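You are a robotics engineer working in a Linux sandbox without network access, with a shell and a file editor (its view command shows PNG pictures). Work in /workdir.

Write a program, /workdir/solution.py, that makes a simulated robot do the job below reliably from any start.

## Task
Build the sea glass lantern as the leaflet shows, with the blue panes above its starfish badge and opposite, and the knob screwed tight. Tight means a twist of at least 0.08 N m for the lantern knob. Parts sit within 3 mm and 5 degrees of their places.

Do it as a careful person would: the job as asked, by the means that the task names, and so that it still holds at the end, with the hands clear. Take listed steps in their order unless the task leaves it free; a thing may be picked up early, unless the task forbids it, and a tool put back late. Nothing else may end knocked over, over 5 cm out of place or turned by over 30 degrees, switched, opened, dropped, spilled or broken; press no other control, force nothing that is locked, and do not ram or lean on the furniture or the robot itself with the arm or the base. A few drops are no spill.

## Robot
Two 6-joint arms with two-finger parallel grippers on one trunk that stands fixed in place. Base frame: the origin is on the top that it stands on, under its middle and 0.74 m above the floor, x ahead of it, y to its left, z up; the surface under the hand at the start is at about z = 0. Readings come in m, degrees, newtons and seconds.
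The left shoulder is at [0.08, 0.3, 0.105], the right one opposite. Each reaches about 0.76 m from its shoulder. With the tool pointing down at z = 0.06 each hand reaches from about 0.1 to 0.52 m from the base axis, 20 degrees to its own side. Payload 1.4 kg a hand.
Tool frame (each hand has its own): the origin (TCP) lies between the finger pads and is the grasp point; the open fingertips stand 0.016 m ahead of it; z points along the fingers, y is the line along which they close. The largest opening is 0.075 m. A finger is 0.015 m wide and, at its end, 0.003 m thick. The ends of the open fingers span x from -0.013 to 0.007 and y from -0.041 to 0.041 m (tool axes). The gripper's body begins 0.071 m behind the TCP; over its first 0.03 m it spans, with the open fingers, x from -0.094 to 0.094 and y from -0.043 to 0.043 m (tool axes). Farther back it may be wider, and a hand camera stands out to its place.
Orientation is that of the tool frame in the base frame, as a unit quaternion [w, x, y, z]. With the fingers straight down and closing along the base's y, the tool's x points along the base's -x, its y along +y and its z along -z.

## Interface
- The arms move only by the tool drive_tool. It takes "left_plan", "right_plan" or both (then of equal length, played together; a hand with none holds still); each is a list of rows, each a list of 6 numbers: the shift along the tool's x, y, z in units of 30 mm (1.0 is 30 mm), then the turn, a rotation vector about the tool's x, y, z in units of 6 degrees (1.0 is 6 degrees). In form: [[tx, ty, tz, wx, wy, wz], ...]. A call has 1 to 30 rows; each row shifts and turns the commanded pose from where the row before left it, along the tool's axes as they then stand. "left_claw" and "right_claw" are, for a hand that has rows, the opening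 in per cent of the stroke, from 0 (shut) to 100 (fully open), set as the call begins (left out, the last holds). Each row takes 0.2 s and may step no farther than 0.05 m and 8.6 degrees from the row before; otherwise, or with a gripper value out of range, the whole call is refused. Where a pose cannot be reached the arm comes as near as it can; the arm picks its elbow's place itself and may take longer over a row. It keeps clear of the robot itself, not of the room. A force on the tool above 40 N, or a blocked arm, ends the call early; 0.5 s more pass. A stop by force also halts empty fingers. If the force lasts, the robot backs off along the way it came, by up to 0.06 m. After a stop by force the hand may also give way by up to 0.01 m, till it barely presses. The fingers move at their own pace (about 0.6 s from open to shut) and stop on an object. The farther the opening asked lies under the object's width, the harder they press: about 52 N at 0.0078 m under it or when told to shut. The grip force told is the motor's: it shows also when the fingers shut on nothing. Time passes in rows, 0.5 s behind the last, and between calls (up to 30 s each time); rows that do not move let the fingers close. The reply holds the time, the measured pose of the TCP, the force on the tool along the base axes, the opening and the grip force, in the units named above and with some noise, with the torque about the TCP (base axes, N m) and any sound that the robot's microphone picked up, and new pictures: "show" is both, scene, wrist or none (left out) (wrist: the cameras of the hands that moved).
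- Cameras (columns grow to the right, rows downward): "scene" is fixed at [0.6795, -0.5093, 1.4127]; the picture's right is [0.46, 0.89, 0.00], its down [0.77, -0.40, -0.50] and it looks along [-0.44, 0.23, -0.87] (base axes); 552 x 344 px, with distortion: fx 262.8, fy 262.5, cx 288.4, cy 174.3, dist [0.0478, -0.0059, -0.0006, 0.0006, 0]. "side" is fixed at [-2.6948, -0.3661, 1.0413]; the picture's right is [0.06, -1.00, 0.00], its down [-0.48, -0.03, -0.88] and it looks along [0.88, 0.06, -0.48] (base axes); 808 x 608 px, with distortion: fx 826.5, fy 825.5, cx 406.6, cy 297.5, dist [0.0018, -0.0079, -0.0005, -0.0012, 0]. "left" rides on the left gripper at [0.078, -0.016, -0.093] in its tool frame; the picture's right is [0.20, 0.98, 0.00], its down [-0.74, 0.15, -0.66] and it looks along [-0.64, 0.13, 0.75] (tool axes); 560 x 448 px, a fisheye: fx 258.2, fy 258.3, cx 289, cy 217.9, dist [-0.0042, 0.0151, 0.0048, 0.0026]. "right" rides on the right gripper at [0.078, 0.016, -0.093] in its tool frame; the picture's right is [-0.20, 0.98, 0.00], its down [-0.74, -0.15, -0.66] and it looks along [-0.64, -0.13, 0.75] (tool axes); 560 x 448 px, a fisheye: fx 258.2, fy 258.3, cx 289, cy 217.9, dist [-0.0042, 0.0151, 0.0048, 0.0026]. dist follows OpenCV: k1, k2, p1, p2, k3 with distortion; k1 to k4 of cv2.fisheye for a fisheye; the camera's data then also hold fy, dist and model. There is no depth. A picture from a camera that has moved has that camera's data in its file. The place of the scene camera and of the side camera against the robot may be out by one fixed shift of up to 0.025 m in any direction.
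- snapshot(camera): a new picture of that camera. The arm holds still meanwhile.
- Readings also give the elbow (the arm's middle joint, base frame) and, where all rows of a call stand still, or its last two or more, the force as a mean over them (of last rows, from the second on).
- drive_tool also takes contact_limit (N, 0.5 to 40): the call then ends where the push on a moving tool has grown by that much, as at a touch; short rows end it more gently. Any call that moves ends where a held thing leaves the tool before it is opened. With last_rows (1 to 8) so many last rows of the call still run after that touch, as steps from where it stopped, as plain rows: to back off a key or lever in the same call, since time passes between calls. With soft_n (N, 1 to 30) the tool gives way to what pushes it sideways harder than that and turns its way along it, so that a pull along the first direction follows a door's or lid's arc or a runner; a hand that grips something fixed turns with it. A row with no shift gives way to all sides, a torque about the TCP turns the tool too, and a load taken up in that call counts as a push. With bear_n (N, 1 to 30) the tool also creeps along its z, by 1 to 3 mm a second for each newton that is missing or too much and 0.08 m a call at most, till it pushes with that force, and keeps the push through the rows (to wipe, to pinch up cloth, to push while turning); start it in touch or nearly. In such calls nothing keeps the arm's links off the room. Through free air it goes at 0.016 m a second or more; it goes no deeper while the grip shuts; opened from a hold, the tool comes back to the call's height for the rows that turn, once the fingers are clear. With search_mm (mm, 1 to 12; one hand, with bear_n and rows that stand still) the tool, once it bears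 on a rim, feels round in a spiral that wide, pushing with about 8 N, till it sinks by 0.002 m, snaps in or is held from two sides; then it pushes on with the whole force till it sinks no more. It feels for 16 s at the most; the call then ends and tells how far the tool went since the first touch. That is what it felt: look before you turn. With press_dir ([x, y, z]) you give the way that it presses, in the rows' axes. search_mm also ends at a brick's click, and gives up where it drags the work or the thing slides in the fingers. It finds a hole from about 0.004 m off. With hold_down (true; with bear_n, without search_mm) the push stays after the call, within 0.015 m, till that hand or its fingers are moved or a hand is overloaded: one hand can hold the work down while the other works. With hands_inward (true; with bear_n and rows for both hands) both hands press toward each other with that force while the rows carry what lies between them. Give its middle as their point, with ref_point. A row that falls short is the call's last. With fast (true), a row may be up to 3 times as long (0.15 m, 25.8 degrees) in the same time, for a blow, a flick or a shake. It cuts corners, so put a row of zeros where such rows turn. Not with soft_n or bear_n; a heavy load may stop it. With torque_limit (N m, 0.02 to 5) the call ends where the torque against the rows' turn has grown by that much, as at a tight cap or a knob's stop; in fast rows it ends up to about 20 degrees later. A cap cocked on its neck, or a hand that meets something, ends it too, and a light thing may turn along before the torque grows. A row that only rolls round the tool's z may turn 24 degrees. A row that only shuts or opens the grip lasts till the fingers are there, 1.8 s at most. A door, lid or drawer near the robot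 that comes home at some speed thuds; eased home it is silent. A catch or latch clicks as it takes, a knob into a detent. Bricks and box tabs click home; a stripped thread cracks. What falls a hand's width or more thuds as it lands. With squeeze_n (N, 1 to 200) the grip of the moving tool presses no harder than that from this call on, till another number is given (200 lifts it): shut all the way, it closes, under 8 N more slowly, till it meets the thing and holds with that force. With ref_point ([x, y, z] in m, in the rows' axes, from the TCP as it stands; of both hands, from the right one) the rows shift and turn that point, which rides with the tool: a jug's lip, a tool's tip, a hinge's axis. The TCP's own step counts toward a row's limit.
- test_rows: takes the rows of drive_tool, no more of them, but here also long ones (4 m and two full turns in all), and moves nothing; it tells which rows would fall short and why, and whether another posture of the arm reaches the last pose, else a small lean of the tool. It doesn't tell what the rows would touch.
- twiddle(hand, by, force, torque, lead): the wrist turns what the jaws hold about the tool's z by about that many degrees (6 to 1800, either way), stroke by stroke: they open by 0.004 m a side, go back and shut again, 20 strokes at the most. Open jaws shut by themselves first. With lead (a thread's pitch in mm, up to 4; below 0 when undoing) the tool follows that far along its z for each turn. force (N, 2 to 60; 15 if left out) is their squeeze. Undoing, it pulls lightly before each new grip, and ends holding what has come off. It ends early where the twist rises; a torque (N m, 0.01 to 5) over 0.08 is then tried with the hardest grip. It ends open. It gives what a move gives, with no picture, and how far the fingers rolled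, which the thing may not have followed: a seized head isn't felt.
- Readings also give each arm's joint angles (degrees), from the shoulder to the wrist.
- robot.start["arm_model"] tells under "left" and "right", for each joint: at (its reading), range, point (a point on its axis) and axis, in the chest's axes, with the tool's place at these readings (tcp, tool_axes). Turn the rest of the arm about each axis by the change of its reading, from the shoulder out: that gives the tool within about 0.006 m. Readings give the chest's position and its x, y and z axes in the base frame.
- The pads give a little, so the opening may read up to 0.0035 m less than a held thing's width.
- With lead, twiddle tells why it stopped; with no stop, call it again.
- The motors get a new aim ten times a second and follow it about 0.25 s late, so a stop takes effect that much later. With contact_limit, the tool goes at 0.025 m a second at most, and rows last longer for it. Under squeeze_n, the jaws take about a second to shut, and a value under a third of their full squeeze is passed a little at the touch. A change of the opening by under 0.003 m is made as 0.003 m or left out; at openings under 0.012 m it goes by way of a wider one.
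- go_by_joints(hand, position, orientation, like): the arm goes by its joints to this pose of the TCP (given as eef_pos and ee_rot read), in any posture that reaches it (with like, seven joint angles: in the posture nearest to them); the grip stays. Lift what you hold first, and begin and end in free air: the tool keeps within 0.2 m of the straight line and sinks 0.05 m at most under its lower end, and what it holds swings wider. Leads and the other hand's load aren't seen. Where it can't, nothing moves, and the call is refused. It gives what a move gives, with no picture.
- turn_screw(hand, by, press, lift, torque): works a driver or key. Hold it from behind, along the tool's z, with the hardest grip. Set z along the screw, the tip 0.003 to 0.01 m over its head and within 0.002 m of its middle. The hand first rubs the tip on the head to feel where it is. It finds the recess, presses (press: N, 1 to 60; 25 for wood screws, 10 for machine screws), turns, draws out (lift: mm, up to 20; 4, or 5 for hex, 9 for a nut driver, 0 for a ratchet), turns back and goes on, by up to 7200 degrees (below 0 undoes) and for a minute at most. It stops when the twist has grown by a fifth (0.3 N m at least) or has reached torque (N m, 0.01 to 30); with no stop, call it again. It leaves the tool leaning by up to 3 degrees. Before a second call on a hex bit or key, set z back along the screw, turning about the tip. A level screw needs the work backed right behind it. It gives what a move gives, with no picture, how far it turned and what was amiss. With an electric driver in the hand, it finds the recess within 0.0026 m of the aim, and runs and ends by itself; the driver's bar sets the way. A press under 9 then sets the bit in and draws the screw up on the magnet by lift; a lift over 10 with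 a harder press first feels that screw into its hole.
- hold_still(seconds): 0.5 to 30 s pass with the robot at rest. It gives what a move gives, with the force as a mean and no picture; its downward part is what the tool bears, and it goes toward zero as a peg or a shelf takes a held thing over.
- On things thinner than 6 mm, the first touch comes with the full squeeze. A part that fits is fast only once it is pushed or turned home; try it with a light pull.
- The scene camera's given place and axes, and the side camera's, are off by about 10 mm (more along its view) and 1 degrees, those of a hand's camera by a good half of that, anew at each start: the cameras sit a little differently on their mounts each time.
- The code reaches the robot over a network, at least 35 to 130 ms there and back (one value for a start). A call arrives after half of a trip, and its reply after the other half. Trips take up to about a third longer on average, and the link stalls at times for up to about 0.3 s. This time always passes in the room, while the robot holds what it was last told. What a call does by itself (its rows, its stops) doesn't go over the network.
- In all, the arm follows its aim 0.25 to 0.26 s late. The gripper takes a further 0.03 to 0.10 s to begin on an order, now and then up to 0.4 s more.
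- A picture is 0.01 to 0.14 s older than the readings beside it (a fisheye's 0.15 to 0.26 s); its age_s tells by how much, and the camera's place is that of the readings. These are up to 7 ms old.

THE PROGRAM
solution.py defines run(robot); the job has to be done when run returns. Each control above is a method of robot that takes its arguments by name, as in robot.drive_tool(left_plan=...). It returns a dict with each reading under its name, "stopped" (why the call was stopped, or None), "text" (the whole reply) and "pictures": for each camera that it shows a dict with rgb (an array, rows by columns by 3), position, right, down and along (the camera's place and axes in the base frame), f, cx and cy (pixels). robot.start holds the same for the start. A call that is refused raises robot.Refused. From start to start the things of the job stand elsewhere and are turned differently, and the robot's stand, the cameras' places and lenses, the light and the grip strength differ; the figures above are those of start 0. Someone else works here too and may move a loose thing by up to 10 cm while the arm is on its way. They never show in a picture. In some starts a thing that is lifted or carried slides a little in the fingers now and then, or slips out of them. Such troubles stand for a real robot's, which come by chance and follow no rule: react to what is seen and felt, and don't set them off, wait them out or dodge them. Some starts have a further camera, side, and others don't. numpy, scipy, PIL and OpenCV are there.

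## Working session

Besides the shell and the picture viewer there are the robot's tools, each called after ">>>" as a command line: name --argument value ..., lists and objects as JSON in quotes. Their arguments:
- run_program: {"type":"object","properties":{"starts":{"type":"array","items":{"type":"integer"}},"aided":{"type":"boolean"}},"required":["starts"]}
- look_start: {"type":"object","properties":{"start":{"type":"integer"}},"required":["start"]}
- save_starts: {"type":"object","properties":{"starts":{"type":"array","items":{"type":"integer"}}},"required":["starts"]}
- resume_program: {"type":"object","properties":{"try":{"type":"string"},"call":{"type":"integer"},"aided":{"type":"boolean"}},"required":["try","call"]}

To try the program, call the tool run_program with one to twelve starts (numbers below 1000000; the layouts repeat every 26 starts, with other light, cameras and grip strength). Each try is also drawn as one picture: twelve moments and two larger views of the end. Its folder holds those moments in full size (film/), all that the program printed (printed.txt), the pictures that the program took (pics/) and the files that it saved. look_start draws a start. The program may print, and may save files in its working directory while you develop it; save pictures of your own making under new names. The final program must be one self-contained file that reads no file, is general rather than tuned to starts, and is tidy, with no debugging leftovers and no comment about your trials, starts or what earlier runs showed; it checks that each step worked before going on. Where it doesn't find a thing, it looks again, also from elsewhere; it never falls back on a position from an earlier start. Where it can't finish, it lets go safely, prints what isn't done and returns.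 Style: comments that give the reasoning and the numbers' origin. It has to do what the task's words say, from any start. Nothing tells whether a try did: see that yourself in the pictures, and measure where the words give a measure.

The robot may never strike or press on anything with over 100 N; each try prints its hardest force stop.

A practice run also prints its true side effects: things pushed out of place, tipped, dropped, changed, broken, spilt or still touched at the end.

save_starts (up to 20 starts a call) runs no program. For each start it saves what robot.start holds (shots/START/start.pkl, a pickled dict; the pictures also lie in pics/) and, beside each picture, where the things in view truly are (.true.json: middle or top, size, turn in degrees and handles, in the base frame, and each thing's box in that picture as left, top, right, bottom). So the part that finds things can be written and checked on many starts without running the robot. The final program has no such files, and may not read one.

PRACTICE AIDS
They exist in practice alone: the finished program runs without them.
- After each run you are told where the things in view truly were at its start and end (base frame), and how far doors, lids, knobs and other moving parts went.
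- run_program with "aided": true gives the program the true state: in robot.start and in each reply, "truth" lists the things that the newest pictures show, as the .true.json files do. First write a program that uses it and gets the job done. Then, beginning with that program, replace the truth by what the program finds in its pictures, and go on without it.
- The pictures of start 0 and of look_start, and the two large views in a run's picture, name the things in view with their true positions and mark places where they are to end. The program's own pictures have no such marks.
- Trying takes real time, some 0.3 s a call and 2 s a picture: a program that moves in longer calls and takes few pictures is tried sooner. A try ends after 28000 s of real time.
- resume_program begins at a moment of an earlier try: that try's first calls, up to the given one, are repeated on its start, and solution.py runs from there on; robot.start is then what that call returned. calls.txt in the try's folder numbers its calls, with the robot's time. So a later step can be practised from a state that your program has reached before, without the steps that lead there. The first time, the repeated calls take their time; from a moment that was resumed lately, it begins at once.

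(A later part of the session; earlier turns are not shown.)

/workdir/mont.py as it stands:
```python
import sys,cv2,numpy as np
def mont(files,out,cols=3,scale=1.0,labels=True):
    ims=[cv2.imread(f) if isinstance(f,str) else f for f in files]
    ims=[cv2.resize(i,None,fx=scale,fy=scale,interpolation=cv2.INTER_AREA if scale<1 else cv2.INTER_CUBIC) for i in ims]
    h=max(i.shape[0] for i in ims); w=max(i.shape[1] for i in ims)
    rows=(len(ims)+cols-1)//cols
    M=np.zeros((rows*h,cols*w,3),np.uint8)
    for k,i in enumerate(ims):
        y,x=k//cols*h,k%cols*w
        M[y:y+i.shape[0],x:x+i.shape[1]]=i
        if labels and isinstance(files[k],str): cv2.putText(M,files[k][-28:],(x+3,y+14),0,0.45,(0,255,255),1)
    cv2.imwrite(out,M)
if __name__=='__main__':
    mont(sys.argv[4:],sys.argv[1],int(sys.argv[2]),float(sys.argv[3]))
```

```bash
cd /workdir; grep -n -E "=====|TROUBLE|choose|in hand|refind|grip miss" runs/025_start149/log.txt | head -60; echo; sed -n '/===== candle$/,$p' runs/025_start149/log.txt | grep -v "seed" | cut -c1-170 | sed -n 20,100p
```

```text
72:===== candle holder
92:refind candle holder moved 1.3 tilt 2
93:choose candle holder cost 3.4 tilt 0 height 28 goal 1 [ 0.   -0.    1.    0.4  -0.18  0.03]
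97:TROUBLE the candle holder is not where it was
128:refind candle holder moved 59.4 tilt 1
129:choose candle holder cost 4.9 tilt -20 height 27 goal 1 [ 0.   -0.    1.    0.4  -0.18  0.03]
136:grip miss [ 0.07 -1.21 -0.88]
140:in hand [ 0.64  0.3  -0.41  0.52 -0.44  1.93] opening 0.0486
163:===== candle
184:refind candle moved 1.8 tilt 89
185:choose candle cost 32.5 tilt -105 height 23 goal 26 [-0.87 -0.5   0.    0.27 -0.07  0.03]
192:grip miss [-0.47 -0.24 -0.31]
196:in hand [-3.18 -0.27 -0.1  -0.56  2.7   0.53] opening 0.0369
240:refind candle moved 2.5 tilt 92
241:choose candle cost 6.8 tilt -50 height 43 goal 1 [ 0.    0.01  1.    0.4  -0.18  0.04]
248:grip miss [0.98 1.04 1.07]
252:in hand [ 1.44 -0.01 -1.29  0.3  -0.69 -2.34] opening 0.0369
333:TROUBLE the candle does not go in
433:TROUBLE the candle does not go in

in hand [-3.18 -0.27 -0.1  -0.56  2.7   0.53] opening 0.0369
  #56 t154 rows 0 sync=1 F [-0. -0.  0.] w 36.9/16 dq [-0.   0.1 -0.1 -0.5  0.2  0.3] 
  #57 t157 rows 10  F [-3. -2. -1.] w 36.9/16 dq [ 0.  -0.4  0.2 -0.5  0.4  0.5] 
   L26  base 0.89 roof 0.98 frame 0.94 board 0.67 pane 0.93 pane 0.85 pane 0.89 pane 0.91 board 0.80 post 0.87 post 0.95 post 0.96 holde 0.93 candl 0.89
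ST arrive [-0.5 -1.  20.2] [ 2.  -2.7  0. ] sd [0.4 2.4 2.2]
TRIAL [0. 0.]
  #58 t159 rows 7  F [-2. -2.  1.] w 36.9/16 dq [ 0.1 -0.4  0.3  0.2  0.6  0.5] 
   L27  base 0.90 roof 0.97 frame 0.94 board 0.59 pane 1.00 pane 0.81 pane 0.95 pane 0.88 board 0.80 post 0.91 post 0.96 post 0.94 holde 0.99 candl 0.86
ST hover [ 0.1 -0.4  7.3] [ 0.8 -1.2  0. ] sd [0.3 2.4 2.2]
  #59 t161 rows 6  F [-3. -3. -0.] w 36.9/16 dq [ 0.1 -0.4  0.4  0.  -0.1  0.1] 
ST nudge 2 [-0.9 -0.1  1.3] [ 0.  -0.4  0.1] sd [0.4 2.4 2.2]
  #60 t162 rows 4  F [-0. -0. -1.] w 36.9/16 dq [ 0.2  0.   0.2 -0.   0.   0. ] 
ST nudge 2 [0.7 0.7 1.9] [ 0.1 -0.6  0. ] sd [0.4 2.4 2.2]
  #61 t164 rows 4  F [ 3.  3. -1.] w 36.9/16 dq [ 0.1  0.1  0.  -0.  -0.  -0.1] 
ST nudge 2 [ 0.8 -0.1  2. ] [ 0.1 -0.6 -0. ] sd [0.4 2.4 2.2]
  #62 t165 rows 4  F [ 3.  3. -0.] w 36.9/16 dq [-0.1  0.1 -0.   0.  -0.1  0. ] 
ST nudge 2 [ 0.4 -0.1  1.9] [ 0.1 -0.6  0. ] sd [0.4 2.4 2.2]
  #63 t167 rows 4  F [-3. -2. -1.] w 36.9/16 dq [ 0.1 -0.2  0.1  0.   0.6  0.5] 
   L28  base 0.90 roof 0.98 frame 0.97 board 0.69 pane 1.00 pane 0.91 pane 1.00 pane 0.95 board 0.88 post 1.00 post 0.89 holde 0.99 candl 0.85
ST down -1 [-0.4 -0.9 -1.1] [-0.4 -0.1  0. ] sd [0.3 2.4 2.2]
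  #64 t168 rows 2 right_c=85.3 F [-2. -2.  0.] w 63.9/0 dq [ 0.1 -0.2  0.1  0.   0.5  0.5] 
  #65 t170 rows 7  F [-0.  0. -2.] w 63.9/0 dq [ 0.2 -0.2  0.7 -0.8  0.1  0.5] 
   L29  base 0.93(1.5) roof 0.92 frame 0.96 board 0.56 pane 0.99 pane 0.93 pane 1.00 pane 0.91 board 0.86 post 0.83 post 0.94 post 0.91 post 1.00 holde 0.90 candl 0.91(2.
ST left [-0.4 -2.3 -2. ] [ 0.  -0.7  0.9] sd [0.7 2.4 2.2]
  #66 t171 rows 0 sync=1 F [-1. -1. -1.] w 63.9/0 dq [ 0.2 -0.1  0.2 -0.6  0.2  0.5] 
  #67 t175 rows 16  F [2. 3. 1.] w 63.9/0 dq [ 0.   0.1 -0.1  0.4 -0.3  0.4] 
   L30  base 0.98(1.7) leafl 1.00 frame 0.98 board 0.77 pane 0.97 pane 0.92 pane 0.85 candl 0.94(1.6)
  #68 t176 rows 0 sync=1 F [1. 3. 3.] w 63.9/0 dq [ 0.   0.1 -0.   0.3 -0.3  0.4] 
  #69 t181 rows 20  F [2. 3. 2.] w 63.9/0 dq [-0.2  0.   0.   0.4 -0.6 -0.8] 
   L31  base 0.89 leafl 0.74 roof 0.78 frame 0.97 board 0.92 pane 1.00 pane 1.00 pane 1.00 pane 1.00 board 0.96 holde 0.90 candl 0.86 knob 0.83
refind candle moved 2.5 tilt 92
choose candle cost 6.8 tilt -50 height 43 goal 1 [ 0.    0.01  1.    0.4  -0.18  0.04]
  #70 t184 rows 0 sync=1 F [2. 3. 2.] w 63.9/0 dq [-0.1  0.   0.1  0.3 -0.6 -0.7] 
  #71 t186 rows 9 right_c=85.3 F [1. 1. 1.] w 63.9/0 dq [ 0.1  0.1  0.   0.4 -0.3  0.6] 
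   L32  base 0.82(1.7) leafl 0.98(1.4) roof 0.95 frame 0.97 board 0.86 pane 1.00 pane 1.00 pane 1.00 pane 1.00 board 0.93 post 0.95 post 0.95 post 0.94 post 0.95 holde 0.
  #72 t189 rows 6  F [-1.  0.  2.] w 63.9/0 dq [-0.2 -0.2  0.4  0.1  0.4  0.3] 
   L33  base 0.82(1.1) leafl 1.00 roof 0.98 frame 0.92 board 0.86 pane 1.00 pane 1.00 pane 1.00 pane 1.00 board 0.93 post 0.95 post 0.97 post 0.88 post 0.91 holde 0.93 ca
  #73 t191 rows 6  F [-1. -0.  0.] w 63.9/0 dq [ 0.  -0.3  0.2  0.4  0.4  0.5] 
grip miss [0.98 1.04 1.07]
  #74 t194 rows 6 right_c=0 squeeze=20 F [0. 0. 0.] w 36.9/16 dq [ 0.1  0.1 -0.   0.2  0.1  0.3] 
  #75 t196 rows 6  F [ 0. -0. -2.] w 36.9/16 dq [ 0.   0.2 -0.  -0.5  0.1  0.2] 
   L34  base 0.84 roof 1.00 frame 0.98 board 0.92 pane 1.00 pane 1.00 pane 1.00 pane 1.00 board 0.91 post 0.95 post 0.96 post 0.96 post 0.94 holde 0.92 candl 0.90(1.4)
in hand [ 1.44 -0.01 -1.29  0.3  -0.69 -2.34] opening 0.0369
  #76 t197 rows 0 sync=1 F [-0. -0. -2.] w 36.9/16 dq [-0.  -0.   0.1 -0.3  0.1  0.2] 
  #77 t203 rows 25  F [-2. -3. -1.] w 36.9/16 dq [ 0.  -0.1  0.1 -0.3 -0.9  0.6] 
   L35  base 0.96 leafl 0.96(2.3) roof 0.97 board 0.98 holde 0.87(4.2) candl 0.95 knob 0.71
ST arrive [-1.1 -2.4 36.5] [ 0.3 -1.2  1.1] sd [0.7 1.4 3.4]
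TRIAL [0. 0.]
  #78 t205 rows 7  F [-0. -2.  1.] w 36.9/16 dq [-0.1 -0.  -0.2  0.8 -1.  -0.4] 
   L36  base 0.98(2.4) leafl 0.94(2.2) roof 0.97 board 0.95 holde 0.92(1.6) candl 0.92 knob 0.71
ST hover [-1.1  0.  23.9] [ 0.3 -0.5  0.2] sd [0.3 0.7 2.6]
  #79 t207 rows 5  F [-1. -2.  0.] w 36.9/15 dq [-0.1 -0.2  0.1 -0.  -0.1  0.1] 
ST nudge 21 [-0.9  0.9 21.3] [ 0.7 -0.2  0.3] sd [0.3 0.6 2.6]
  #80 t209 rows 4  F [-1. -4. -0.] w 36.9/16 dq [-0.1 -0.3  0.2 -0.1 -0.1 -0. ] 
ST nudge 21 [-0.   0.4 20.7] [ 0.8 -0.2  0.4] sd [0.3 0.6 2.6]
  #81 t210 rows 5  F [-1. -2.  1.] w 36.9/16 dq [-0.1 -0.4  0.2 -0.1 -0.1 -0. ] 
ST nudge 17 [ 0.2  0.1 17.4] [1.2 0.  0.3] sd [0.3 0.7 2.6]
  #82 t212 rows 6  F [-2. -3.  2.] w 36.9/16 dq [-0.1 -0.4  0.2  0.   0.6 -0. ] 
ST nudge 13 [-1.2 -0.6 14.6] [1.6 1.  0.3] sd [0.3 0.7 2.6]
  #83 t214 rows 8  F [-1.  0.  8.] w 36.9/16 dq [-0.1 -0.3 -0.4  1.7  3.8 -1.1] 
   L37  base 1.00 leafl 0.98(2.2) roof 0.97(4.5) board 0.90 post 0.91 holde 0.73(1.6) candl 0.92(4.0) knob 0.71
ST down -1 [-2.8 -2.2 16.8] [ 1.8 -2.   0.9] sd [0.4 0.6 2.1]
TRIAL [0. 0.]
  #84 t217 rows 10  F [-1. -4. -0.] w 36.9/16 dq [-0.1 -0.2  0.2 -0.4 -1.1 -0.9] 
   L38  base 1.00 leafl 0.97(2.0) roof 0.99(3.9) board 0.94 post 0.91 post 0.92 holde 0.57 candl 0.93 knob 0.78
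ST hover [-1.   1.6 21.9] [-0.4 -1.5 -0.2] sd [0.3 0.4 1.7]
  #85 t219 rows 5  F [-1. -3. -1.] w 36.9/16 dq [-0.  -0.  -0.1 -0.  -0.2  0.1] 
ST nudge 21 [ 1.6 -0.8 20.6] [-0.5 -1.7 -0.1] sd [0.3 0.5 1.7]
  #86 t220 rows 4  F [ 1.  3. -1.] w 36.9/16 dq [ 0.1  0.3 -0.1 -0.  -0.1  0. ] 
ST nudge 21 [ 0.3  0.4 20.6] [-0.4 -1.6 -0.2] sd [0.3 0.5 1.7]
  #87 t222 rows 5  F [-2. -2.  0.] w 36.9/16 dq [ 0.1 -0.6  0.4 -0.1 -0.1 -0.1] 
ST nudge 17 [-1.1  1.4 18.6] [ 0.  -1.4 -0.3] sd [0.4 0.5 1.7]
  #88 t224 rows 6  F [-2. -4.  3.] w 36.9/16 dq [ 0.1 -0.4 -0.   0.5  0.8  0. ] 
ST nudge 13 [-1.1 -1.4 16.1] [ 0.5  0.  -0.3] sd [0.4 0.6 1.7]
TRIAL [1.75 0.  ]
  #89 t226 rows 8  F [ 1. -0. -3.] w 36.9/16 dq [-0.1  0.5 -0.2  0.3 -0.7 -0.1] 
   L39  base 1.00 leafl 0.96(1.9) roof 0.99 board 0.94 post 0.93 post 0.91 post 0.95 holde 0.61 candl 0.91 knob 0.78
ST hover [ 0.9  1.3 24.5] [-0.7 -0.7 -0.2] sd [0.3 0.4 1.5]
  #90 t228 rows 5  F [-2. -4. -0.] w 36.9/16 dq [-0.2 -0.3  0.1 -0.  -0.2 -0.1] 
ST nudge 21 [ 0.7  0.8 22.9] [-0.4 -0.6 -0.3] sd [0.3 0.4 1.5]
  #91 t229 rows 5  F [-1. -4.  0.] w 36.9/16 dq [-0.1 -0.2  0.   0.  -0.1  0.1] 
```

```bash
cd /workdir; grep -n -E "=====|TROUBLE|choose|refind" runs/025_start144/log.txt | head -60; cat t24.py; cat zoom.py
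```

```text
70:===== candle holder
91:refind candle holder moved 0.2 tilt 0
92:choose candle holder cost 4.0 tilt -10 height 30 goal 1 [-0.   -0.    1.    0.4  -0.18  0.03]
133:===== candle
153:refind candle moved 24.2 tilt 3
154:choose candle cost 2.9 tilt -10 height 41 goal 1 [ 0.01  0.    1.    0.4  -0.18  0.04]
188:===== post
189:TROUBLE the hand finds no way to take the post to its place
226:refind post moved 0.4 tilt 0
227:TROUBLE the hand finds no way to take the post to its place
258:refind post moved 2.2 tilt 6
259:choose post cost 23.4 tilt 62 height 110 goal 1 [ 0.   -0.    1.    0.46 -0.18  0.01]
296:===== post
297:choose post cost 10.6 tilt 56 height 111 goal 1 [ 0.   -0.    1.    0.39 -0.11  0.01]
335:===== post
336:choose post cost 6.0 tilt 46 height 72 goal 1 [ 0.   -0.    1.    0.39 -0.25  0.01]
375:===== post
376:choose post cost 5.4 tilt 36 height 73 goal 1 [ 0.   -0.    1.    0.32 -0.18  0.01]
416:===== blue pane
417:choose blue pane cost 11.3 tilt 55 height 65 goal 1 [ 0.   -0.    1.    0.43 -0.15  0.03]
470:===== blue pane
471:choose blue pane cost 5.2 tilt 45 height 86 goal 1 [ 0.   -0.    1.    0.36 -0.21  0.03]
524:===== green pane
525:choose green pane cost 2.5 tilt 30 height 87 goal 1 [ 0.   -0.    1.    0.43 -0.21  0.03]
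573:===== green pane
574:choose green pane cost 1.5 tilt 25 height 87 goal 1 [ 0.   -0.    1.    0.36 -0.15  0.03]
621:===== top frame
622:choose top frame cost 4.1 tilt -20 height 21 goal 1 [ 0.   -0.    1.    0.39 -0.18  0.13]
657:===== roof
658:choose roof cost 2.6 tilt 35 height 53 goal 1 [ 0.   -0.    1.    0.39 -0.18  0.13]
692:===== knob
710:refind knob moved 2.9 tilt 6
711:choose knob cost 0.2 tilt 35 height 26 goal 1 [ 0.   -0.    1.    0.39 -0.18  0.19]
import re,glob,sys
import numpy as np
for d in sorted(sum([glob.glob('runs/%03d_*'%int(a)) for a in sys.argv[2:]],[])):
    k=0;on=False;cur=None;F=0;rows=[]
    for l in open(d+'/log.txt'):
        if l.startswith('====='): on='pane' in l;k+=on;cur=None
        if not on: continue
        m=re.match(r'  #(\d+) .*F \[(.*?)\]',l)
        if m: call=m[1];F=float(m[2].split()[2])
        if l.startswith('TRIAL'): cur=dict(k=k,off=l[6:].strip(),call=call);rows.append(cur)
        m=re.match(r'ST (nudge|down) (-?\d+) \[(.*?)\] \[(.*?)\]',l)
        if m and cur is not None:
            v=np.array(m[3].split(),float);r=np.array(m[4].split(),float)
            if k>2: v[:2]=v[1::-1].copy();r[:2]=r[1::-1].copy()
            key=m[1][0]+m[2] if m[1]=='nudge' or m[2]=='70' else 'end'
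            cur[key]=(v,r,F,int(m[2]))
    for c in rows:
        bad='end' not in c or c['end'][0][2]-c['end'][3]>3.5 or c['end'][2]>8
        if sys.argv[1]=='all' or bad==(sys.argv[1]=='bad'):
            s=' '.join('%s(%4.1f %4.1f %4.1f)'%(key,*c[key][0][:2],c[key][0][2]-c[key][3]) for key in('n97','n93','n89','d70','end') if key in c)
            print(d[-3:],c['k'],'#'+c['call'],s,'yaw %.1f'%c['n97'][1][2] if 'n97' in c else '','F%d'%c['end'][2] if 'end' in c else '',c['off'] if c['off'].strip('[]0. ') else '')
"""zoom.py run name half scale k..: crops of looks round a thing -> v/m.png"""
from dev import *
run,name,half,scale=sys.argv[1],sys.argv[2],int(sys.argv[3]),float(sys.argv[4]);ims=[]
for k in map(int,sys.argv[5:]):
    d=pickle.load(open(f'runs/{run}/L{k:03d}.pkl','rb'));pic=Picture(d['data'])
    B=[T for n,T in d['things'] if n=='base'][0]
    T=min([T for n,T in d['things'] if n.endswith(name)],key=lambda T:np.linalg.norm((T-B)[:2,3]))
    up={'base':.07,'post':.06,'pane':.05}.get(name,.02)
    p=(2*pic.project(apply(inv(d['camera'])@T,[[0,0,up]]))[0]).astype(int)
    im=cv2.copyMakeBorder(cv2.imread(f'runs/{run}/L{k:03d}.jpg'),*[half]*4,0)
    x,y=np.clip(p,0,(1119,895));im=im[y:y+2*half,x:x+2*half].copy();cv2.putText(im,str(k),(3,14),0,.5,(0,255,255));ims.append(im)
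mont(ims,'v/m.png',min(len(ims),3 if len(ims)!=4 else 2),scale)
```

```bash
cd /workdir; python zoom.py 025_start149 holder 150 1.6 35 36 37 38 39 42; grep -v seed runs/025_start149/log.txt | cut -c1-150 | sed -n '/#91 t229/,$p' | grep -E "ST down|TRIAL|TROUBLE|  L|hover" | cut -c1-130 | head -50
```

```text
TRIAL [-1.75  0.  ]
   L40  base 1.00 leafl 0.96(1.9) roof 0.99(1.4) board 0.91 post 0.98 post 0.86 post 0.93 holde 0.63 candl 0.92 knob 0.77
ST hover [ 0.8 -0.7 26. ] [-1.  -0.8  0.3] sd [0.3 0.4 1.4]
TRIAL [0.   1.75]
   L41  base 0.98(1.1) leafl 0.92(1.8) roof 0.98(1.3) board 0.95 post 0.91 post 0.88 post 0.93 holde 0.56 candl 0.92 knob 0.79
ST hover [-1.3  0.8 24.9] [-1.  -0.5 -0.5] sd [0.3 0.3 1.3]
TRIAL [ 0.   -1.75]
   L42  base 1.00(1.1) leafl 0.97(1.7) roof 0.98(1.1) board 0.91 post 0.93 post 0.83 post 0.87 holde 0.51 candl 0.92 knob 0.79
ST hover [ 1.6 -1.8 26. ] [-0.6 -0.7  0.5] sd [0.3 0.4 1.3]
TROUBLE the candle does not go in
   L43  base 0.97 leafl 0.97 roof 0.97(1.1) frame 0.98 board 1.00 board 0.94 post 0.96 post 0.77 holde 0.64 candl 0.93 knob 0.81
   L44  base 0.92 leafl 0.86(1.2) roof 0.92(1.3) frame 1.00 board 0.76 pane 0.91 pane 0.90 pane 0.98 pane 0.90 board 0.94 post 0.9
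   L45  base 1.00 leafl 0.94(1.2) roof 0.97 board 0.91 board 0.90 post 1.00 post 0.96 post 0.90 post 0.93 holde 0.98(2.2) candl 0.
TRIAL [0. 0.]
   L46  base 0.99 leafl 0.90(1.2) roof 0.97 board 1.00 board 0.91 post 0.99 post 0.96 post 0.87 post 0.95 holde 0.86(1.5) candl 0.
ST hover [ 0.3 -0.4 26. ] [-0.6 -1.3 -0.3] sd [0.3 0.5 2.7]
TRIAL [0. 0.]
   L47  base 0.99 leafl 0.95(1.2) roof 0.97 board 0.99 board 0.90 post 1.00 post 0.96 post 0.95 post 0.98 holde 0.88(2.8) candl 0.
ST hover [ 0.2 -0.7 26.5] [ 0.8 -0.6 -0.1] sd [0.3 0.5 2.1]
TRIAL [1.75 0.  ]
   L48  base 1.00 leafl 0.93(1.0) roof 0.99 board 0.89 post 0.99 post 0.99 post 0.91 post 1.00 holde 0.70 candl 0.92 knob 0.85
ST hover [ 1.9 -1.3 24.3] [-0.5 -1.2 -0.1] sd [0.3 0.4 1.9]
TRIAL [-1.75  0.  ]
   L49  base 1.00(1.3) leafl 0.95 roof 0.97(2.0) board 0.85 post 1.00 post 0.97 post 0.94 post 0.97 holde 0.68 candl 0.94 knob 0.8
ST hover [ 1.4 -0.6 25. ] [-1.  -0.9  0.1] sd [0.3 0.4 1.7]
TRIAL [0.   1.75]
   L50  base 1.00 leafl 0.85 roof 0.96(1.9) board 0.89 post 0.99 post 0.97 post 0.92 post 0.93 holde 0.62 candl 0.94 knob 0.80
ST hover [-1.6  0.8 25.4] [-1.  -0.6 -0.4] sd [0.3 0.4 1.6]
TRIAL [ 0.   -1.75]
   L51  base 1.00 leafl 0.99 roof 0.98(2.0) board 0.90 post 0.99 post 0.97 post 0.92 post 0.99 holde 0.78 candl 0.91 knob 0.81
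ST hover [ 1.5 -1.8 24.7] [-0.2 -0.7  0.3] sd [0.3 0.4 1.5]
TRIAL [1.75 1.75]
   L52  base 1.00 leafl 0.91 roof 0.99(1.8) board 0.91 post 1.00 post 0.97 post 0.95 post 1.00 holde 0.66 candl 0.92 knob 0.84
ST hover [ 0.7  0.6 25.5] [-0.9 -0.5 -0.3] sd [0.2 0.3 1.4]
TRIAL [-1.75 -1.75]
   L53  base 0.99 leafl 0.88 roof 0.99(2.0) board 1.00 board 0.88 post 0.99 post 0.96 post 0.92 post 0.95 holde 0.72 candl 0.92 kn
ST hover [ 1.  -3.2 25.6] [-0.8 -0.9  0.3] sd [0.5 0.3 1.4]
TROUBLE the candle does not go in
   L54  base 0.95 leafl 0.99 roof 0.95 frame 0.97 board 1.00 board 0.87 post 0.99 post 0.77 holde 0.48 candl 0.85 knob 0.80
   L55  base 0.91 leafl 0.83(1.0) roof 0.94(1.2) frame 1.00 board 0.80 pane 1.00 pane 0.90 pane 0.97 pane 0.88 board 0.93 post 0.9
```

View /workdir/v/m.png

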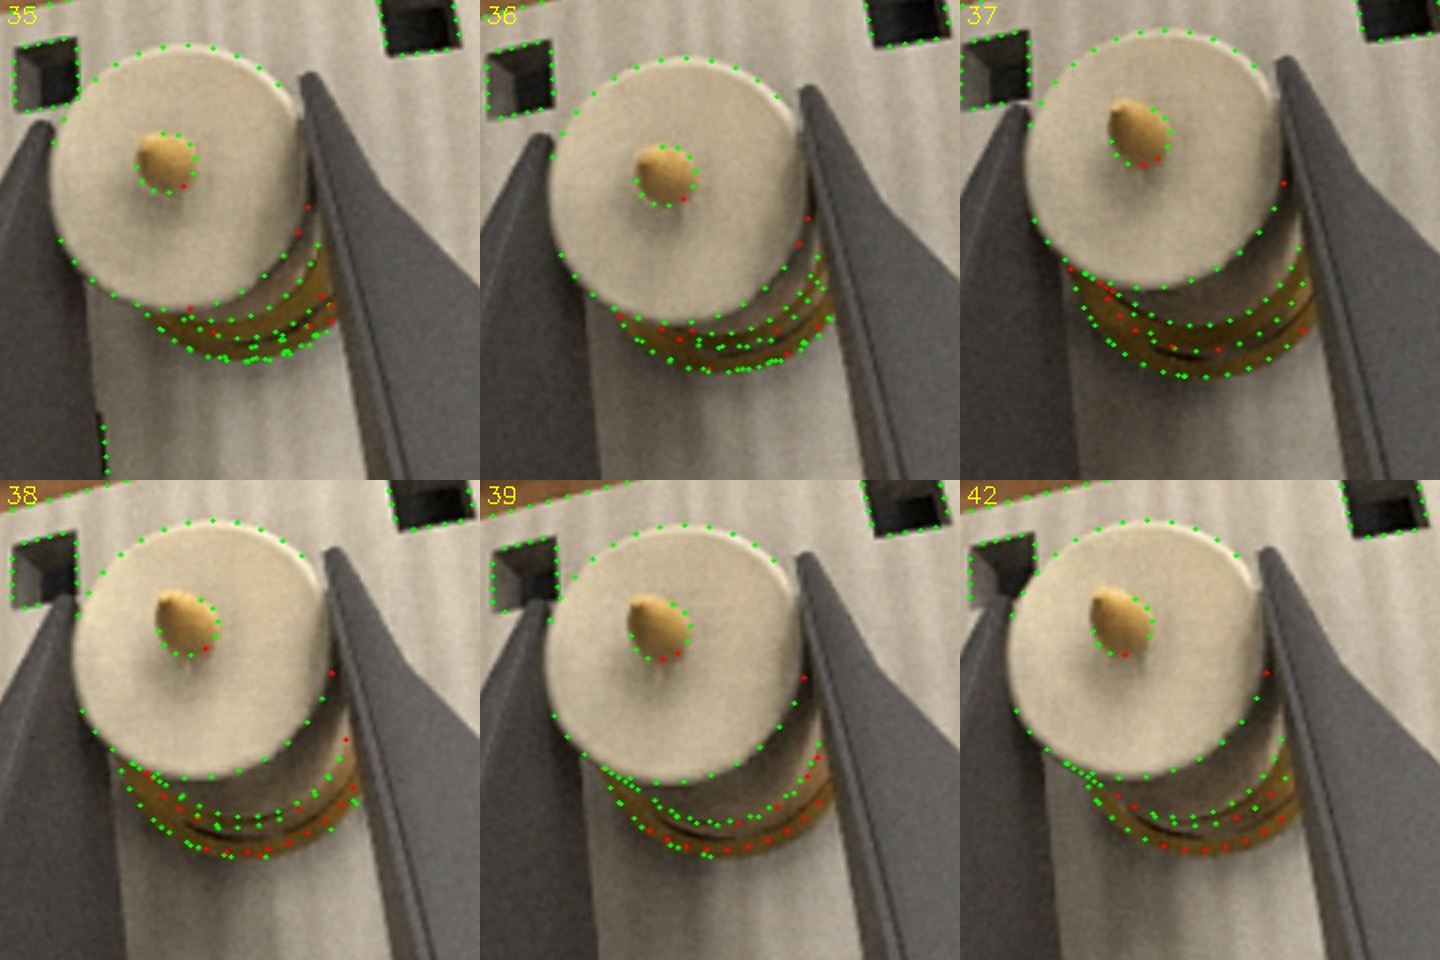

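```bash
cd /workdir; grep -E "^(3[3-9]|4[0-9]|5[0-5]) holder" runs/025_start149/wide.txt; grep -h TAKEN runs/025_*/wide.txt | awk '{print $2,$3,$4}' | sort | uniq -c; sed -n '185,192p;222,228p' runs/025_start144/log.txt | cut -c1-200
```

```text
35 holder free 1 seen 12 match 0.84 0.87 score 18.9 30.0 [ 2.9  3.3  0.  -2.6 -1.2  0. ] TAKEN
45 holder free 1 seen 15 match 0.43 0.98 score 10.6 32.8 [ 2.  -0.8  0.6 -3.9 -0.4 -0. ] TAKEN
     20 base free 1
      1 base free 6
      2 board free 1
      2 board free 6
     20 candle free 1
      1 candle free 6
      4 candle held 1
      2 frame free 1
     27 frame held 1
     10 holder free 1
      2 holder held 1
      5 knob free 1
      1 knob held 1
     39 pane free 1
     16 pane held 1
      2 pane held 6
      9 post free 1
     11 post held 1
      2 post held 6
      1 roof free 1
   L24  base 0.96 leafl 1.00(1.4) roof 0.87 frame 0.92 board 0.87 board 0.89 post 0.97 holde 0.78 candl 0.85(1.5) knob 0.89
ST left [-0.9  0.1 -1.1] [0.4 0.5 0. ] sd [0.6 0.5 0.6]
CHECKPOINT 2 call 55
===== post
TROUBLE the hand finds no way to take the post to its place
  #56 t146 rows 2 right_c=85.1 F [-2.  0. -1.] w 63.8/0 dq [ 0.1 -0.5  0.8 -0.9 -0.1  0.7] 
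  #57 t148 rows 7  F [ 1.  0. -1.] w 63.8/0 dq [ 0.2 -0.3  0.7 -0.4  0.5  0.6] 
  #58 t149 rows 0 sync=1 F [-3. -0. -3.] w 63.8/0 dq [ 0.1 -0.2  0.4 -0.4  0.5  0.6] 
  seed [ 0.75 -0.36 -0.  ] tilt 2 colour 0.28 match 0.67 worth 1.49
  seed [ 0.76 -0.36  0.01] tilt 90 colour 0.27 match 0.57 worth 1.00
  seed [ 0.7  -0.34  0.01] tilt 0 colour 0.32 match 0.96 worth 3.88
  seed [ 0.46 -0.18  0.01] tilt 0 colour 0.30 match 0.00 worth 0.00
refind post moved 0.4 tilt 0
TROUBLE the hand finds no way to take the post to its place
  #70 t177 rows 2 right_c=85.1 F [-5.  1. -2.] w 63.8/0 dq [-0.1  0.2 -0.8 -0.1  0.5  0.7] 
```

```bash
cd /workdir; cat src/d_parts.py | sed -n 1,140p; cat src/g_fit.py
```

```text
# ----------------------------------------------------------------------------------------------
# The kit's parts and the hand, in mm as measured in close pictures. Each part's origin is the
# middle of its underside.
# ----------------------------------------------------------------------------------------------

STROKE = 75 * MM    # the fingers' largest opening
PITCH = 48          # of the posts, from the lantern's middle
DECK = 32           # the base's top
CAP = 51            # the top of the roof's cap, on which the knob comes to sit
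BOARD = 8           # the boards' thickness
SLOTS = (-84, -28, 28, 84)
POST_RACKS = [((75, 114), (-104, 104), 24)]
PANE_RACKS = [((-105, -45), (y - 6, y + 6), 22) for y in SLOTS]
POST_SEATS = [shift(96 * MM, y * MM, BOARD * MM) for y in SLOTS]
PANE_SEATS = [shift(-74.5 * MM, y * MM, BOARD * MM) for y in SLOTS]


def base_shape():
    s = Shape("slate")
    s.block((-75, 75), (-75, 75), (0, 13))
    s.paint = "pale"
    s.block((-68, 68), (-68, 68), (13, DECK))
    s.paint = "brass"
    s.tube(26, 28.7, (DECK, 38))
    s.square(75, 13, 20)
    s.square(75, 0, 10)
    s.square(68, DECK, 24)
    s.square(68, 13, 14, dark=-1)
    for x, y in CORNERS:
        s.square(9.15, DECK, 4, (x * PITCH, y * PITCH), dark=1)
    s.circle(26, 38, 24)
    s.circle(28.7, 38, 24)
    s.circle(26, DECK, 24, dark=-1)
    s.circle(28.7, DECK, 24, dark=1)
    return s.finish()


def board_shape(racks, load=None, seats=()):
    s = Shape("wood", 360, rough=4)
    s.block((-130, 130), (-120, 120), (0, BOARD))
    s.rectangle((-130, 130), (-120, 120), BOARD)
    s.rectangle((-130, 130), (-120, 120), 0)
    for x, y, top in racks:
        s.block(x, y, (BOARD, top))
        s.rectangle(x, y, top)
    for seat in seats:
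        s.include(load, seat)
    return s.finish()


def post_shape():
    s = Shape("cream", 90, (0, 90))
    s.block((-9, 9), (-9, 9), (0, 112.4))
    s.drum((4, 112.4), (4, 116), (1.5, 122.5))
    s.uprights(9, (0, 112.4), 16)
    for k in range(4):
        out, side = rot(EZ * k * np.pi / 2)[:, :2].T
        s.edge(9 * out - 9 * side, 9 * out + 9 * side, 4)
        s.edge(9 * out - 2.2 * side + 18.4 * EZ, 9 * out + 2.2 * side + 18.4 * EZ, 2, dark=EZ)
        for e in (-1, 1):
            groove = 9 * out + 2.2 * e * side
            s.edge(groove + 18 * EZ, groove + 104 * EZ, 12, dark=-e * side)
            s.edge(9 * out + 4 * e * side + 112.4 * EZ, 9 * (out + e * side) + 112.4 * EZ, 2)
    s.mantle((4, 112.4), (4, 117), 3)
    return s.finish()


def pane_shape(colour):
    s = Shape(colour, 180, (0, 90), rough=2)
    s.block((-42.5, 42.5), (-2, 2), (0, 94))
    for y in (-2, 2):
        for z in (0, 94):
            s.edge((-42.5, y, z), (42.5, y, z), 14)
        for x in (-42.5, 42.5):
            s.edge((x, y, 0), (x, y, 94), 14)
    # The hand's camera sees a held pane edge on, and then only its corners tell where it ends.
    for x, z in ((-42.5, 0), (42.5, 0), (-42.5, 94), (42.5, 94)):
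        s.edge((x, -2, z), (x, 2, z), 3)
    return s.finish()


def frame_shape():
    s = Shape()
    for e in (-1, 1):
        s.block((-60, 60), (36 * e, 60 * e), (0, 10))
        s.block((36 * e, 60 * e), (-36, 36), (0, 10))
    for z in (0, 10):
        s.square(60, z, 18)
        s.square(36, z, 12)
    s.uprights(60, (0, 10), 2)
    for x, y in CORNERS:
        s.square(4.6, 10, 2, (x * PITCH, y * PITCH), dark=1)
    return s.finish()


def roof_shape():
    s = Shape("teal")
    s.solid([(x * r, y * r, z) for x, y in CORNERS for r, z in ((64, 8), (64, 11), (19.1, 31.6))])
    s.block((-35, 35), (-35, 35), (0, 8))
    s.block((-17.9, 17.9), (-17.9, 17.9), (31.6, CAP))
    s.paint = "brass"
    s.drum((2.7, CAP), (2.7, 59.5), (1.5, 61))
    s.square(64, 11, 20)
    s.square(17.9, CAP, 8)
    s.square(17.9, 31.6, 8)
    s.uprights(17.9, (31.6, CAP), 4)
    for x, y in CORNERS:
        s.edge((64 * x, 64 * y, 11), (19.1 * x, 19.1 * y, 31.6), 10)
    s.mantle((2.7, CAP), (2.7, 59.5), 4)
    s.shoulder(1.5, 61, 12)
    return s.finish()


def holder_shape():
    s = Shape("brass", 0, (0, 90, 180))
    s.tube(20.3, 25, (0, 22))
    s.drum((25, 0), (25, 3))
    s.circle(25, 22, 40)
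    s.circle(20.3, 22, 32)
    s.circle(25, 0, 32)
    s.circle(20.3, 3, 24)
    s.mantle((25, 0), (25, 22), 6)
    return s.finish()


def candle_shape():
    s = Shape("cream", 0, (0, 90))
    s.drum((19, 0), (19, 41))
    s.paint = "flame"
    s.drum((2, 41), (4, 48), (1, 58))
    s.circle(19, 41, 32)
    s.circle(19, 0, 32)
    s.mantle((19, 0), (19, 41), 10)
    s.shoulder(4, 47.5, 12)
    return s.finish()


def knob_shape():


# ----------------------------------------------------------------------------------------------
# Fitting a shape's edges to a picture.
# ----------------------------------------------------------------------------------------------

class Outline:
    """The edge points of a shape that a picture shows, with the shape at pose T in the camera's
    axes and `others` (shape, pose) standing in the way."""

    def __init__(self, picture, shape, T, others):
        eye = inv(T)[:3, 3]
        points, tangents, dark, line = shape.edges(eye)
        X = apply(T, points)
        keep = np.flatnonzero(picture.at(picture.valid, picture.project(X)))
        keep = keep[shape.shows(eye, points[keep], line[keep])]
        for other, place in others:
            if len(keep):
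                back = inv(place)
                keep = keep[~other.hides(back[:3, 3], apply(back, X[keep]), 0.4 * MM)]
        pixels = picture.project(X[keep])
        # Pixels per metre along each of the shape's axes.
        slope = np.stack([picture.project(X[keep] + 1e-6 * T[:3, k]) - pixels
                          for k in range(3)], 2) / 1e-6
        along = (slope @ tangents[keep, :, None])[..., 0]
        scale = picture.focal[0] / np.linalg.norm(X[keep], axis=1)
        sideways = np.linalg.norm(along, axis=1) > 0.3 * scale      # not seen end on
        keep, slope, along = keep[sideways], slope[sideways], unit(along[sideways])
        self.points, self.tangents, self.line = points[keep], tangents[keep], line[keep]
        self.pixels, self.normals = pixels[sideways], np.c_[-along[:, 1], along[:, 0]]
        across = (self.normals[:, None] @ slope)[:, 0]
        self.dark = np.sign((across * dark[keep]).sum(1))
        self.slope = np.c_[across, np.cross(self.points, across)]     # pixels per twist
        # The points of one edge share their errors, so a long edge counts as a few points.
        self.weight = (3 / np.maximum(np.bincount(self.line)[self.line], 3)) ** 0.7
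        # Two edges side by side blur into one, which lies at neither's place.
        apart = self.pixels[:, None] - self.pixels
        self.crowded = ((self.line[:, None] != self.line)
                        & (np.abs(self.normals @ self.normals.T) > 0.95)
                        & (np.abs(apart @ self.normals[..., None])[..., 0] < 3)
                        & (np.abs(apart @ along[..., None])[..., 0] < 7)).any(1)
        self.blur = np.hypot(np.where(self.crowded, 1.1, 0.5), 0.2 * MM * scale[sideways])


def align(A, peaks, strength, weight, blur, starts, rounds):
    """Finds the step u, a priori normal with unit spread, that brings the edge points (moved by
    A @ u pixels) onto peaks. All starts are drawn toward their nearest peaks, each round with
    less added blur and fewer starts left."""
    u = starts
    for extra, count in rounds:
        width = np.hypot(blur, extra).astype(np.float32)
        miss = (peaks - (u @ A.T).astype(np.float32)[..., None]) / width[:, None]
        like = strength * np.exp(-0.5 * np.minimum(miss * miss, 50))
        score = np.log(1 + like.max(2) / 0.1) @ weight - 0.5 * (u * u).sum(1)
        best = np.argsort(-score)[:count]
        like = like[best]
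        total = like.sum(2) + 1e-12
        aim = (like * peaks).sum(2) / total
        w = weight * total / (total + 0.1) * np.minimum(total * 3, 1) / width ** 2
        info = (A.T * w[:, None]) @ A
        pull = (w * aim) @ A
        u = np.linalg.solve(info + np.eye(6), pull[..., None])[..., 0]
    return u[0], score[best[0]], w[0], aim[0], total[0]


class Fit:
    """The pose near `expected` (covariance cov) at which the shape's edges match the picture.
    match: the share of edge points found; score: the evidence for this pose."""

    def __init__(self, picture, shape, expected, cov, others):
        values, vectors = np.linalg.eigh(cov)
        root = vectors * np.sqrt(np.maximum(values, 0))
        random = np.random.default_rng(0)
        self.shape, self.pose = shape, expected
        self.match = self.score = self.seen = 0.0
        u, share, last = np.zeros(6), 1.0, False
        while True:
            outline = Outline(picture, shape, self.pose, others)
            if len(outline.pixels) < 6:
                return
            A = outline.slope @ root
            doubt = share * np.percentile(np.linalg.norm(A, axis=1), 80)        # pixels
            peaks, strength = picture.peaks(outline.pixels, outline.normals, outline.dark,
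                                            int(np.clip(3 * doubt + 2, 4, 30)))
            starts = u + share * 1.3 * random.normal(size=(int(min(100 * doubt, 700)) + 1, 6))
            starts[0] = u
            rounds = [(doubt / 2, 40), (doubt / 3, 30), (doubt / 5, 15), (doubt / 8, 8),
                      (doubt / 16, 3), (doubt / 16, 1)]
            u, score, w, aim, found = align(A, peaks + (A @ u).astype(np.float32)[:, None], strength,
                                            outline.weight, outline.blur, starts, rounds)
            self.pose = expected @ from_twist(root @ u)
            if last:
                break
            last = doubt < 4
            share *= 0 if last else 0.3
        self.outline, self.step, self.score = outline, root @ u, score
        self.misses = np.where(found > 0.02, aim - A @ u, np.nan)
        self.seen = outline.weight.sum()
        self.match = np.minimum(found * 3, 1) @ outline.weight / self.seen
        self.info = (outline.slope.T * w) @ outline.slope
        self.pull = (w * aim) @ outline.slope

    def lever(self):
        """By how many pixels a degree of turn about z shifts the edges, all taken together."""
        return np.sqrt(self.outline.slope[:, 5] ** 2 @ self.outline.weight) * DEG

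    def teach(self, belief, gain):
        """Passes the fit on, allowing for faults of the shape, the lens and the linear model."""
        floor = spread(0.12 * self.shape.rough + 0.03 * np.linalg.norm(self.step[:3]) / MM,
                       0.08 * self.shape.rough + 0.03 * np.linalg.norm(self.step[3:]) / DEG)
        soften = np.linalg.inv(np.eye(6) + self.info @ floor)
        belief.learn(gain, soften @ self.info, soften @ self.pull)
```

```bash
cd /workdir; cat dev.py; ls runs | awk -F_ '{print $1}' | uniq -c | tail -30 | tr '\n' ' '; ls exp; f=$(ls shots/*/pics/*right*.true.json | head -1); head -c 900 $f; echo; python t24.py bad 025 | cut -c1-200
```

```text
import pickle,glob,os,json,sys,time
for f in sorted(glob.glob('/workdir/src/[a-y]_*.py')): exec(compile(open(f).read(),f,'exec'))
from mont import mont
np.set_printoptions(precision=3,suppress=True,linewidth=190)
def load(run):
    log=pickle.load(open(f'{run}/log.pkl','rb'))
    files={c:sorted(glob.glob(f'{run}/pics/*_{c}.png'))[1:] for c in('left','right')}
    out=[];k={'left':0,'right':0}
    for l in log:
        for c,p in l['pics'].items():
            if c in k:
                f=files[c][k[c]];k[c]+=1
                out.append(dict(file=f,hand=c,meta={**p,'rgb':cv2.imread(f)[...,::-1]},l=l))
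    return out
def start(s): return pickle.load(open(f'/workdir/shots/{s}/start.pkl','rb'))
def truth(s):
    th={}
    for k in (s%26,s%26+26):
      for f in glob.glob(f'/workdir/shots/{k}/pics/*.true.json'):
        for t in json.load(open(f))['things']: th[(t['name'],tuple(t['centre']))]=t
    th=list(th.values());names={t['name'] for t in th};dy=-0.07*(s%26 in(4,22))
    def add(n,c,y=-45): 
        if n not in names: th.append(dict(name=n,centre=c,yaw=y,tilt=0))
    add('lantern base',[0.398,-0.175+dy,0.019]);add('brass candle holder',[0.209,-0.063+dy,0.019])
    for n,k,x in(('lantern post board','lantern post',.096),('lantern pane board','mosaic pane',-.0745)):
        P=[t for t in th if t['name'].endswith(k)];c=np.mean([t['centre'] for t in P],0);y=P[0]['yaw']
        add(n,list(c-x*np.array([np.cos(y*DEG),np.sin(y*DEG),0])),y)
    return th
def draw(pic,outs,scale=2):
    im=cv2.resize(pic.rgb[...,::-1].astype('u1'),None,fx=scale,fy=scale,interpolation=cv2.INTER_CUBIC)
    for o in outs:
        ms=getattr(o,'misses',None);o=getattr(o,'outline',o)
        if not hasattr(o,'pixels'): continue
        for k,p in enumerate(o.pixels):
            col=(0,0,255) if ms is None or not abs(ms[k])<1 else (0,255,0)
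            cv2.circle(im,tuple(((p+0.5)*scale*16-8).astype(int)),16,col,-1,cv2.LINE_AA,4)
    return im
def debug(*a): print(*a)
def debug_call(*a): pass
def debug_look(*a): pass
def debug_trail(*a): pass
def debug_save(*a): pass
def debug_trail(*a): pass
def debug_save(*a): pass
class _Robot:
    class Refused(Exception): pass
def ck(path):
    class U(pickle.Unpickler):
        def persistent_load(self, k): return _Robot() if k == "robot" else globals()[k]
    return U(open(path, "rb")).load()[0]
def debug_miss(*a): pass
def debug_wide(*a): pass
      1 002       1 004       2 005       2 006      12 007       2 008       2 009       2 010       1 011       1 012       1 013       2 014       1 015       1 016       1 017       1 018       1 019       1 020       4 021       1 022       4 023      10 024      12 025 x1.py
x10.py
x2.py
x3.py
x4.py
x5.py
x6.py
x7.py
x8.py
x9.py
{"time_s": 0.0, "things": [{"name": "lantern post", "centre": [0.587, -0.454, 0.069], "size": [0.018, 0.018, 0.122], "yaw": -45.0, "tilt": 0, "foot_top_z": [0.008, 0.131]}, {"name": "lantern post", "centre": [0.626, -0.414, 0.069], "size": [0.018, 0.018, 0.122], "yaw": -45.0, "tilt": 0, "foot_top_z": [0.008, 0.131], "box": [244, 294, 251, 314]}, {"name": "lantern post", "centre": [0.666, -0.375, 0.069], "size": [0.018, 0.018, 0.122], "yaw": -45.0, "tilt": 0, "foot_top_z": [0.008, 0.131], "box": [263, 304, 283, 330]}, {"name": "lantern post", "centre": [0.706, -0.335, 0.069], "size": [0.018, 0.018, 0.122], "yaw": -45.0, "tilt": 0, "foot_top_z": [0.008, 0.131], "box": [295, 316, 313, 355]}, {"name": "blue mosaic pane", "centre": [0.253, 0.117, 0.055], "size": [0.085, 0.004, 0.094], "yaw": -45.0, "tilt": 0, "foot_top_z": [0.008, 0.102]}, {"name": "green mosaic pane", "centre": [0.134, -0.00
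137 3 #178 n97( 8.2  1.8  5.3) yaw 0.2  
137 3 #185 n97( 8.7  5.5  3.1) yaw -0.1  
137 3 #192 n97(-0.9  0.9  0.1) n93(-1.2  1.2  0.0) n89(-0.9  0.7 -0.2) d70(-3.7 -0.6 -1.1) end(-4.8  0.6 11.4) yaw 0.2 F17 [1.75 0.  ]
137 3 #204 n97( 4.6 -2.7  2.8) yaw 0.3  [-1.75  0.  ]
137 3 #208 n97(11.8  1.7  6.7) yaw 0.3  [0.   1.75]
137 3 #212 n97(-2.3 -0.5 -1.8) n93(-0.9  0.8  1.4) n89(-0.8 -0.0  1.0) d70(-2.2 -1.6 -1.7) end(-0.5  0.0  9.2) yaw -0.1 F12 [ 0.   -1.75]
139 3 #180 n97(-0.1 -0.4  0.3) n93( 0.2 -1.3  0.6) n89(-0.3  0.7 -1.1) d70(-1.0 -1.3 -1.6) end( 1.9 -1.3  7.3) yaw 0.1 F13 
140 3 #180 n97(-0.4  0.8 -0.5) n93(-0.6 -1.3  0.4) n89( 0.4  1.9  0.4) d70(-0.7 -1.3 -0.5) end( 2.7 -1.1  7.1) yaw 0.1 F13 
140 4 #202 n97(-0.3  0.2 -0.4) n93( 1.9  0.3  0.3) n89(-0.6 -0.0  0.4) d70(-0.3 -0.8 -0.6) end(-0.6 -0.5  7.5) yaw 0.3 F14 
141 2 #172 n97( 0.2 -1.1 -0.4) n93(-0.0 -0.8  1.0) n89(-0.8  1.0 -1.1) d70(-0.6 -1.0 -1.2) end(-0.7  0.4  3.8) yaw -0.1 F8 
143 4 #238 n97(-1.1 -0.4 -0.5) n93(-1.0  0.5 -0.5) n89(-0.8 -0.7  0.5) d70(-0.8 -1.2 -1.4) end(-1.0 -0.4  6.8) yaw -0.1 F16 
146 1 #158 n97(-0.2  2.1  2.6) yaw -0.1  
```

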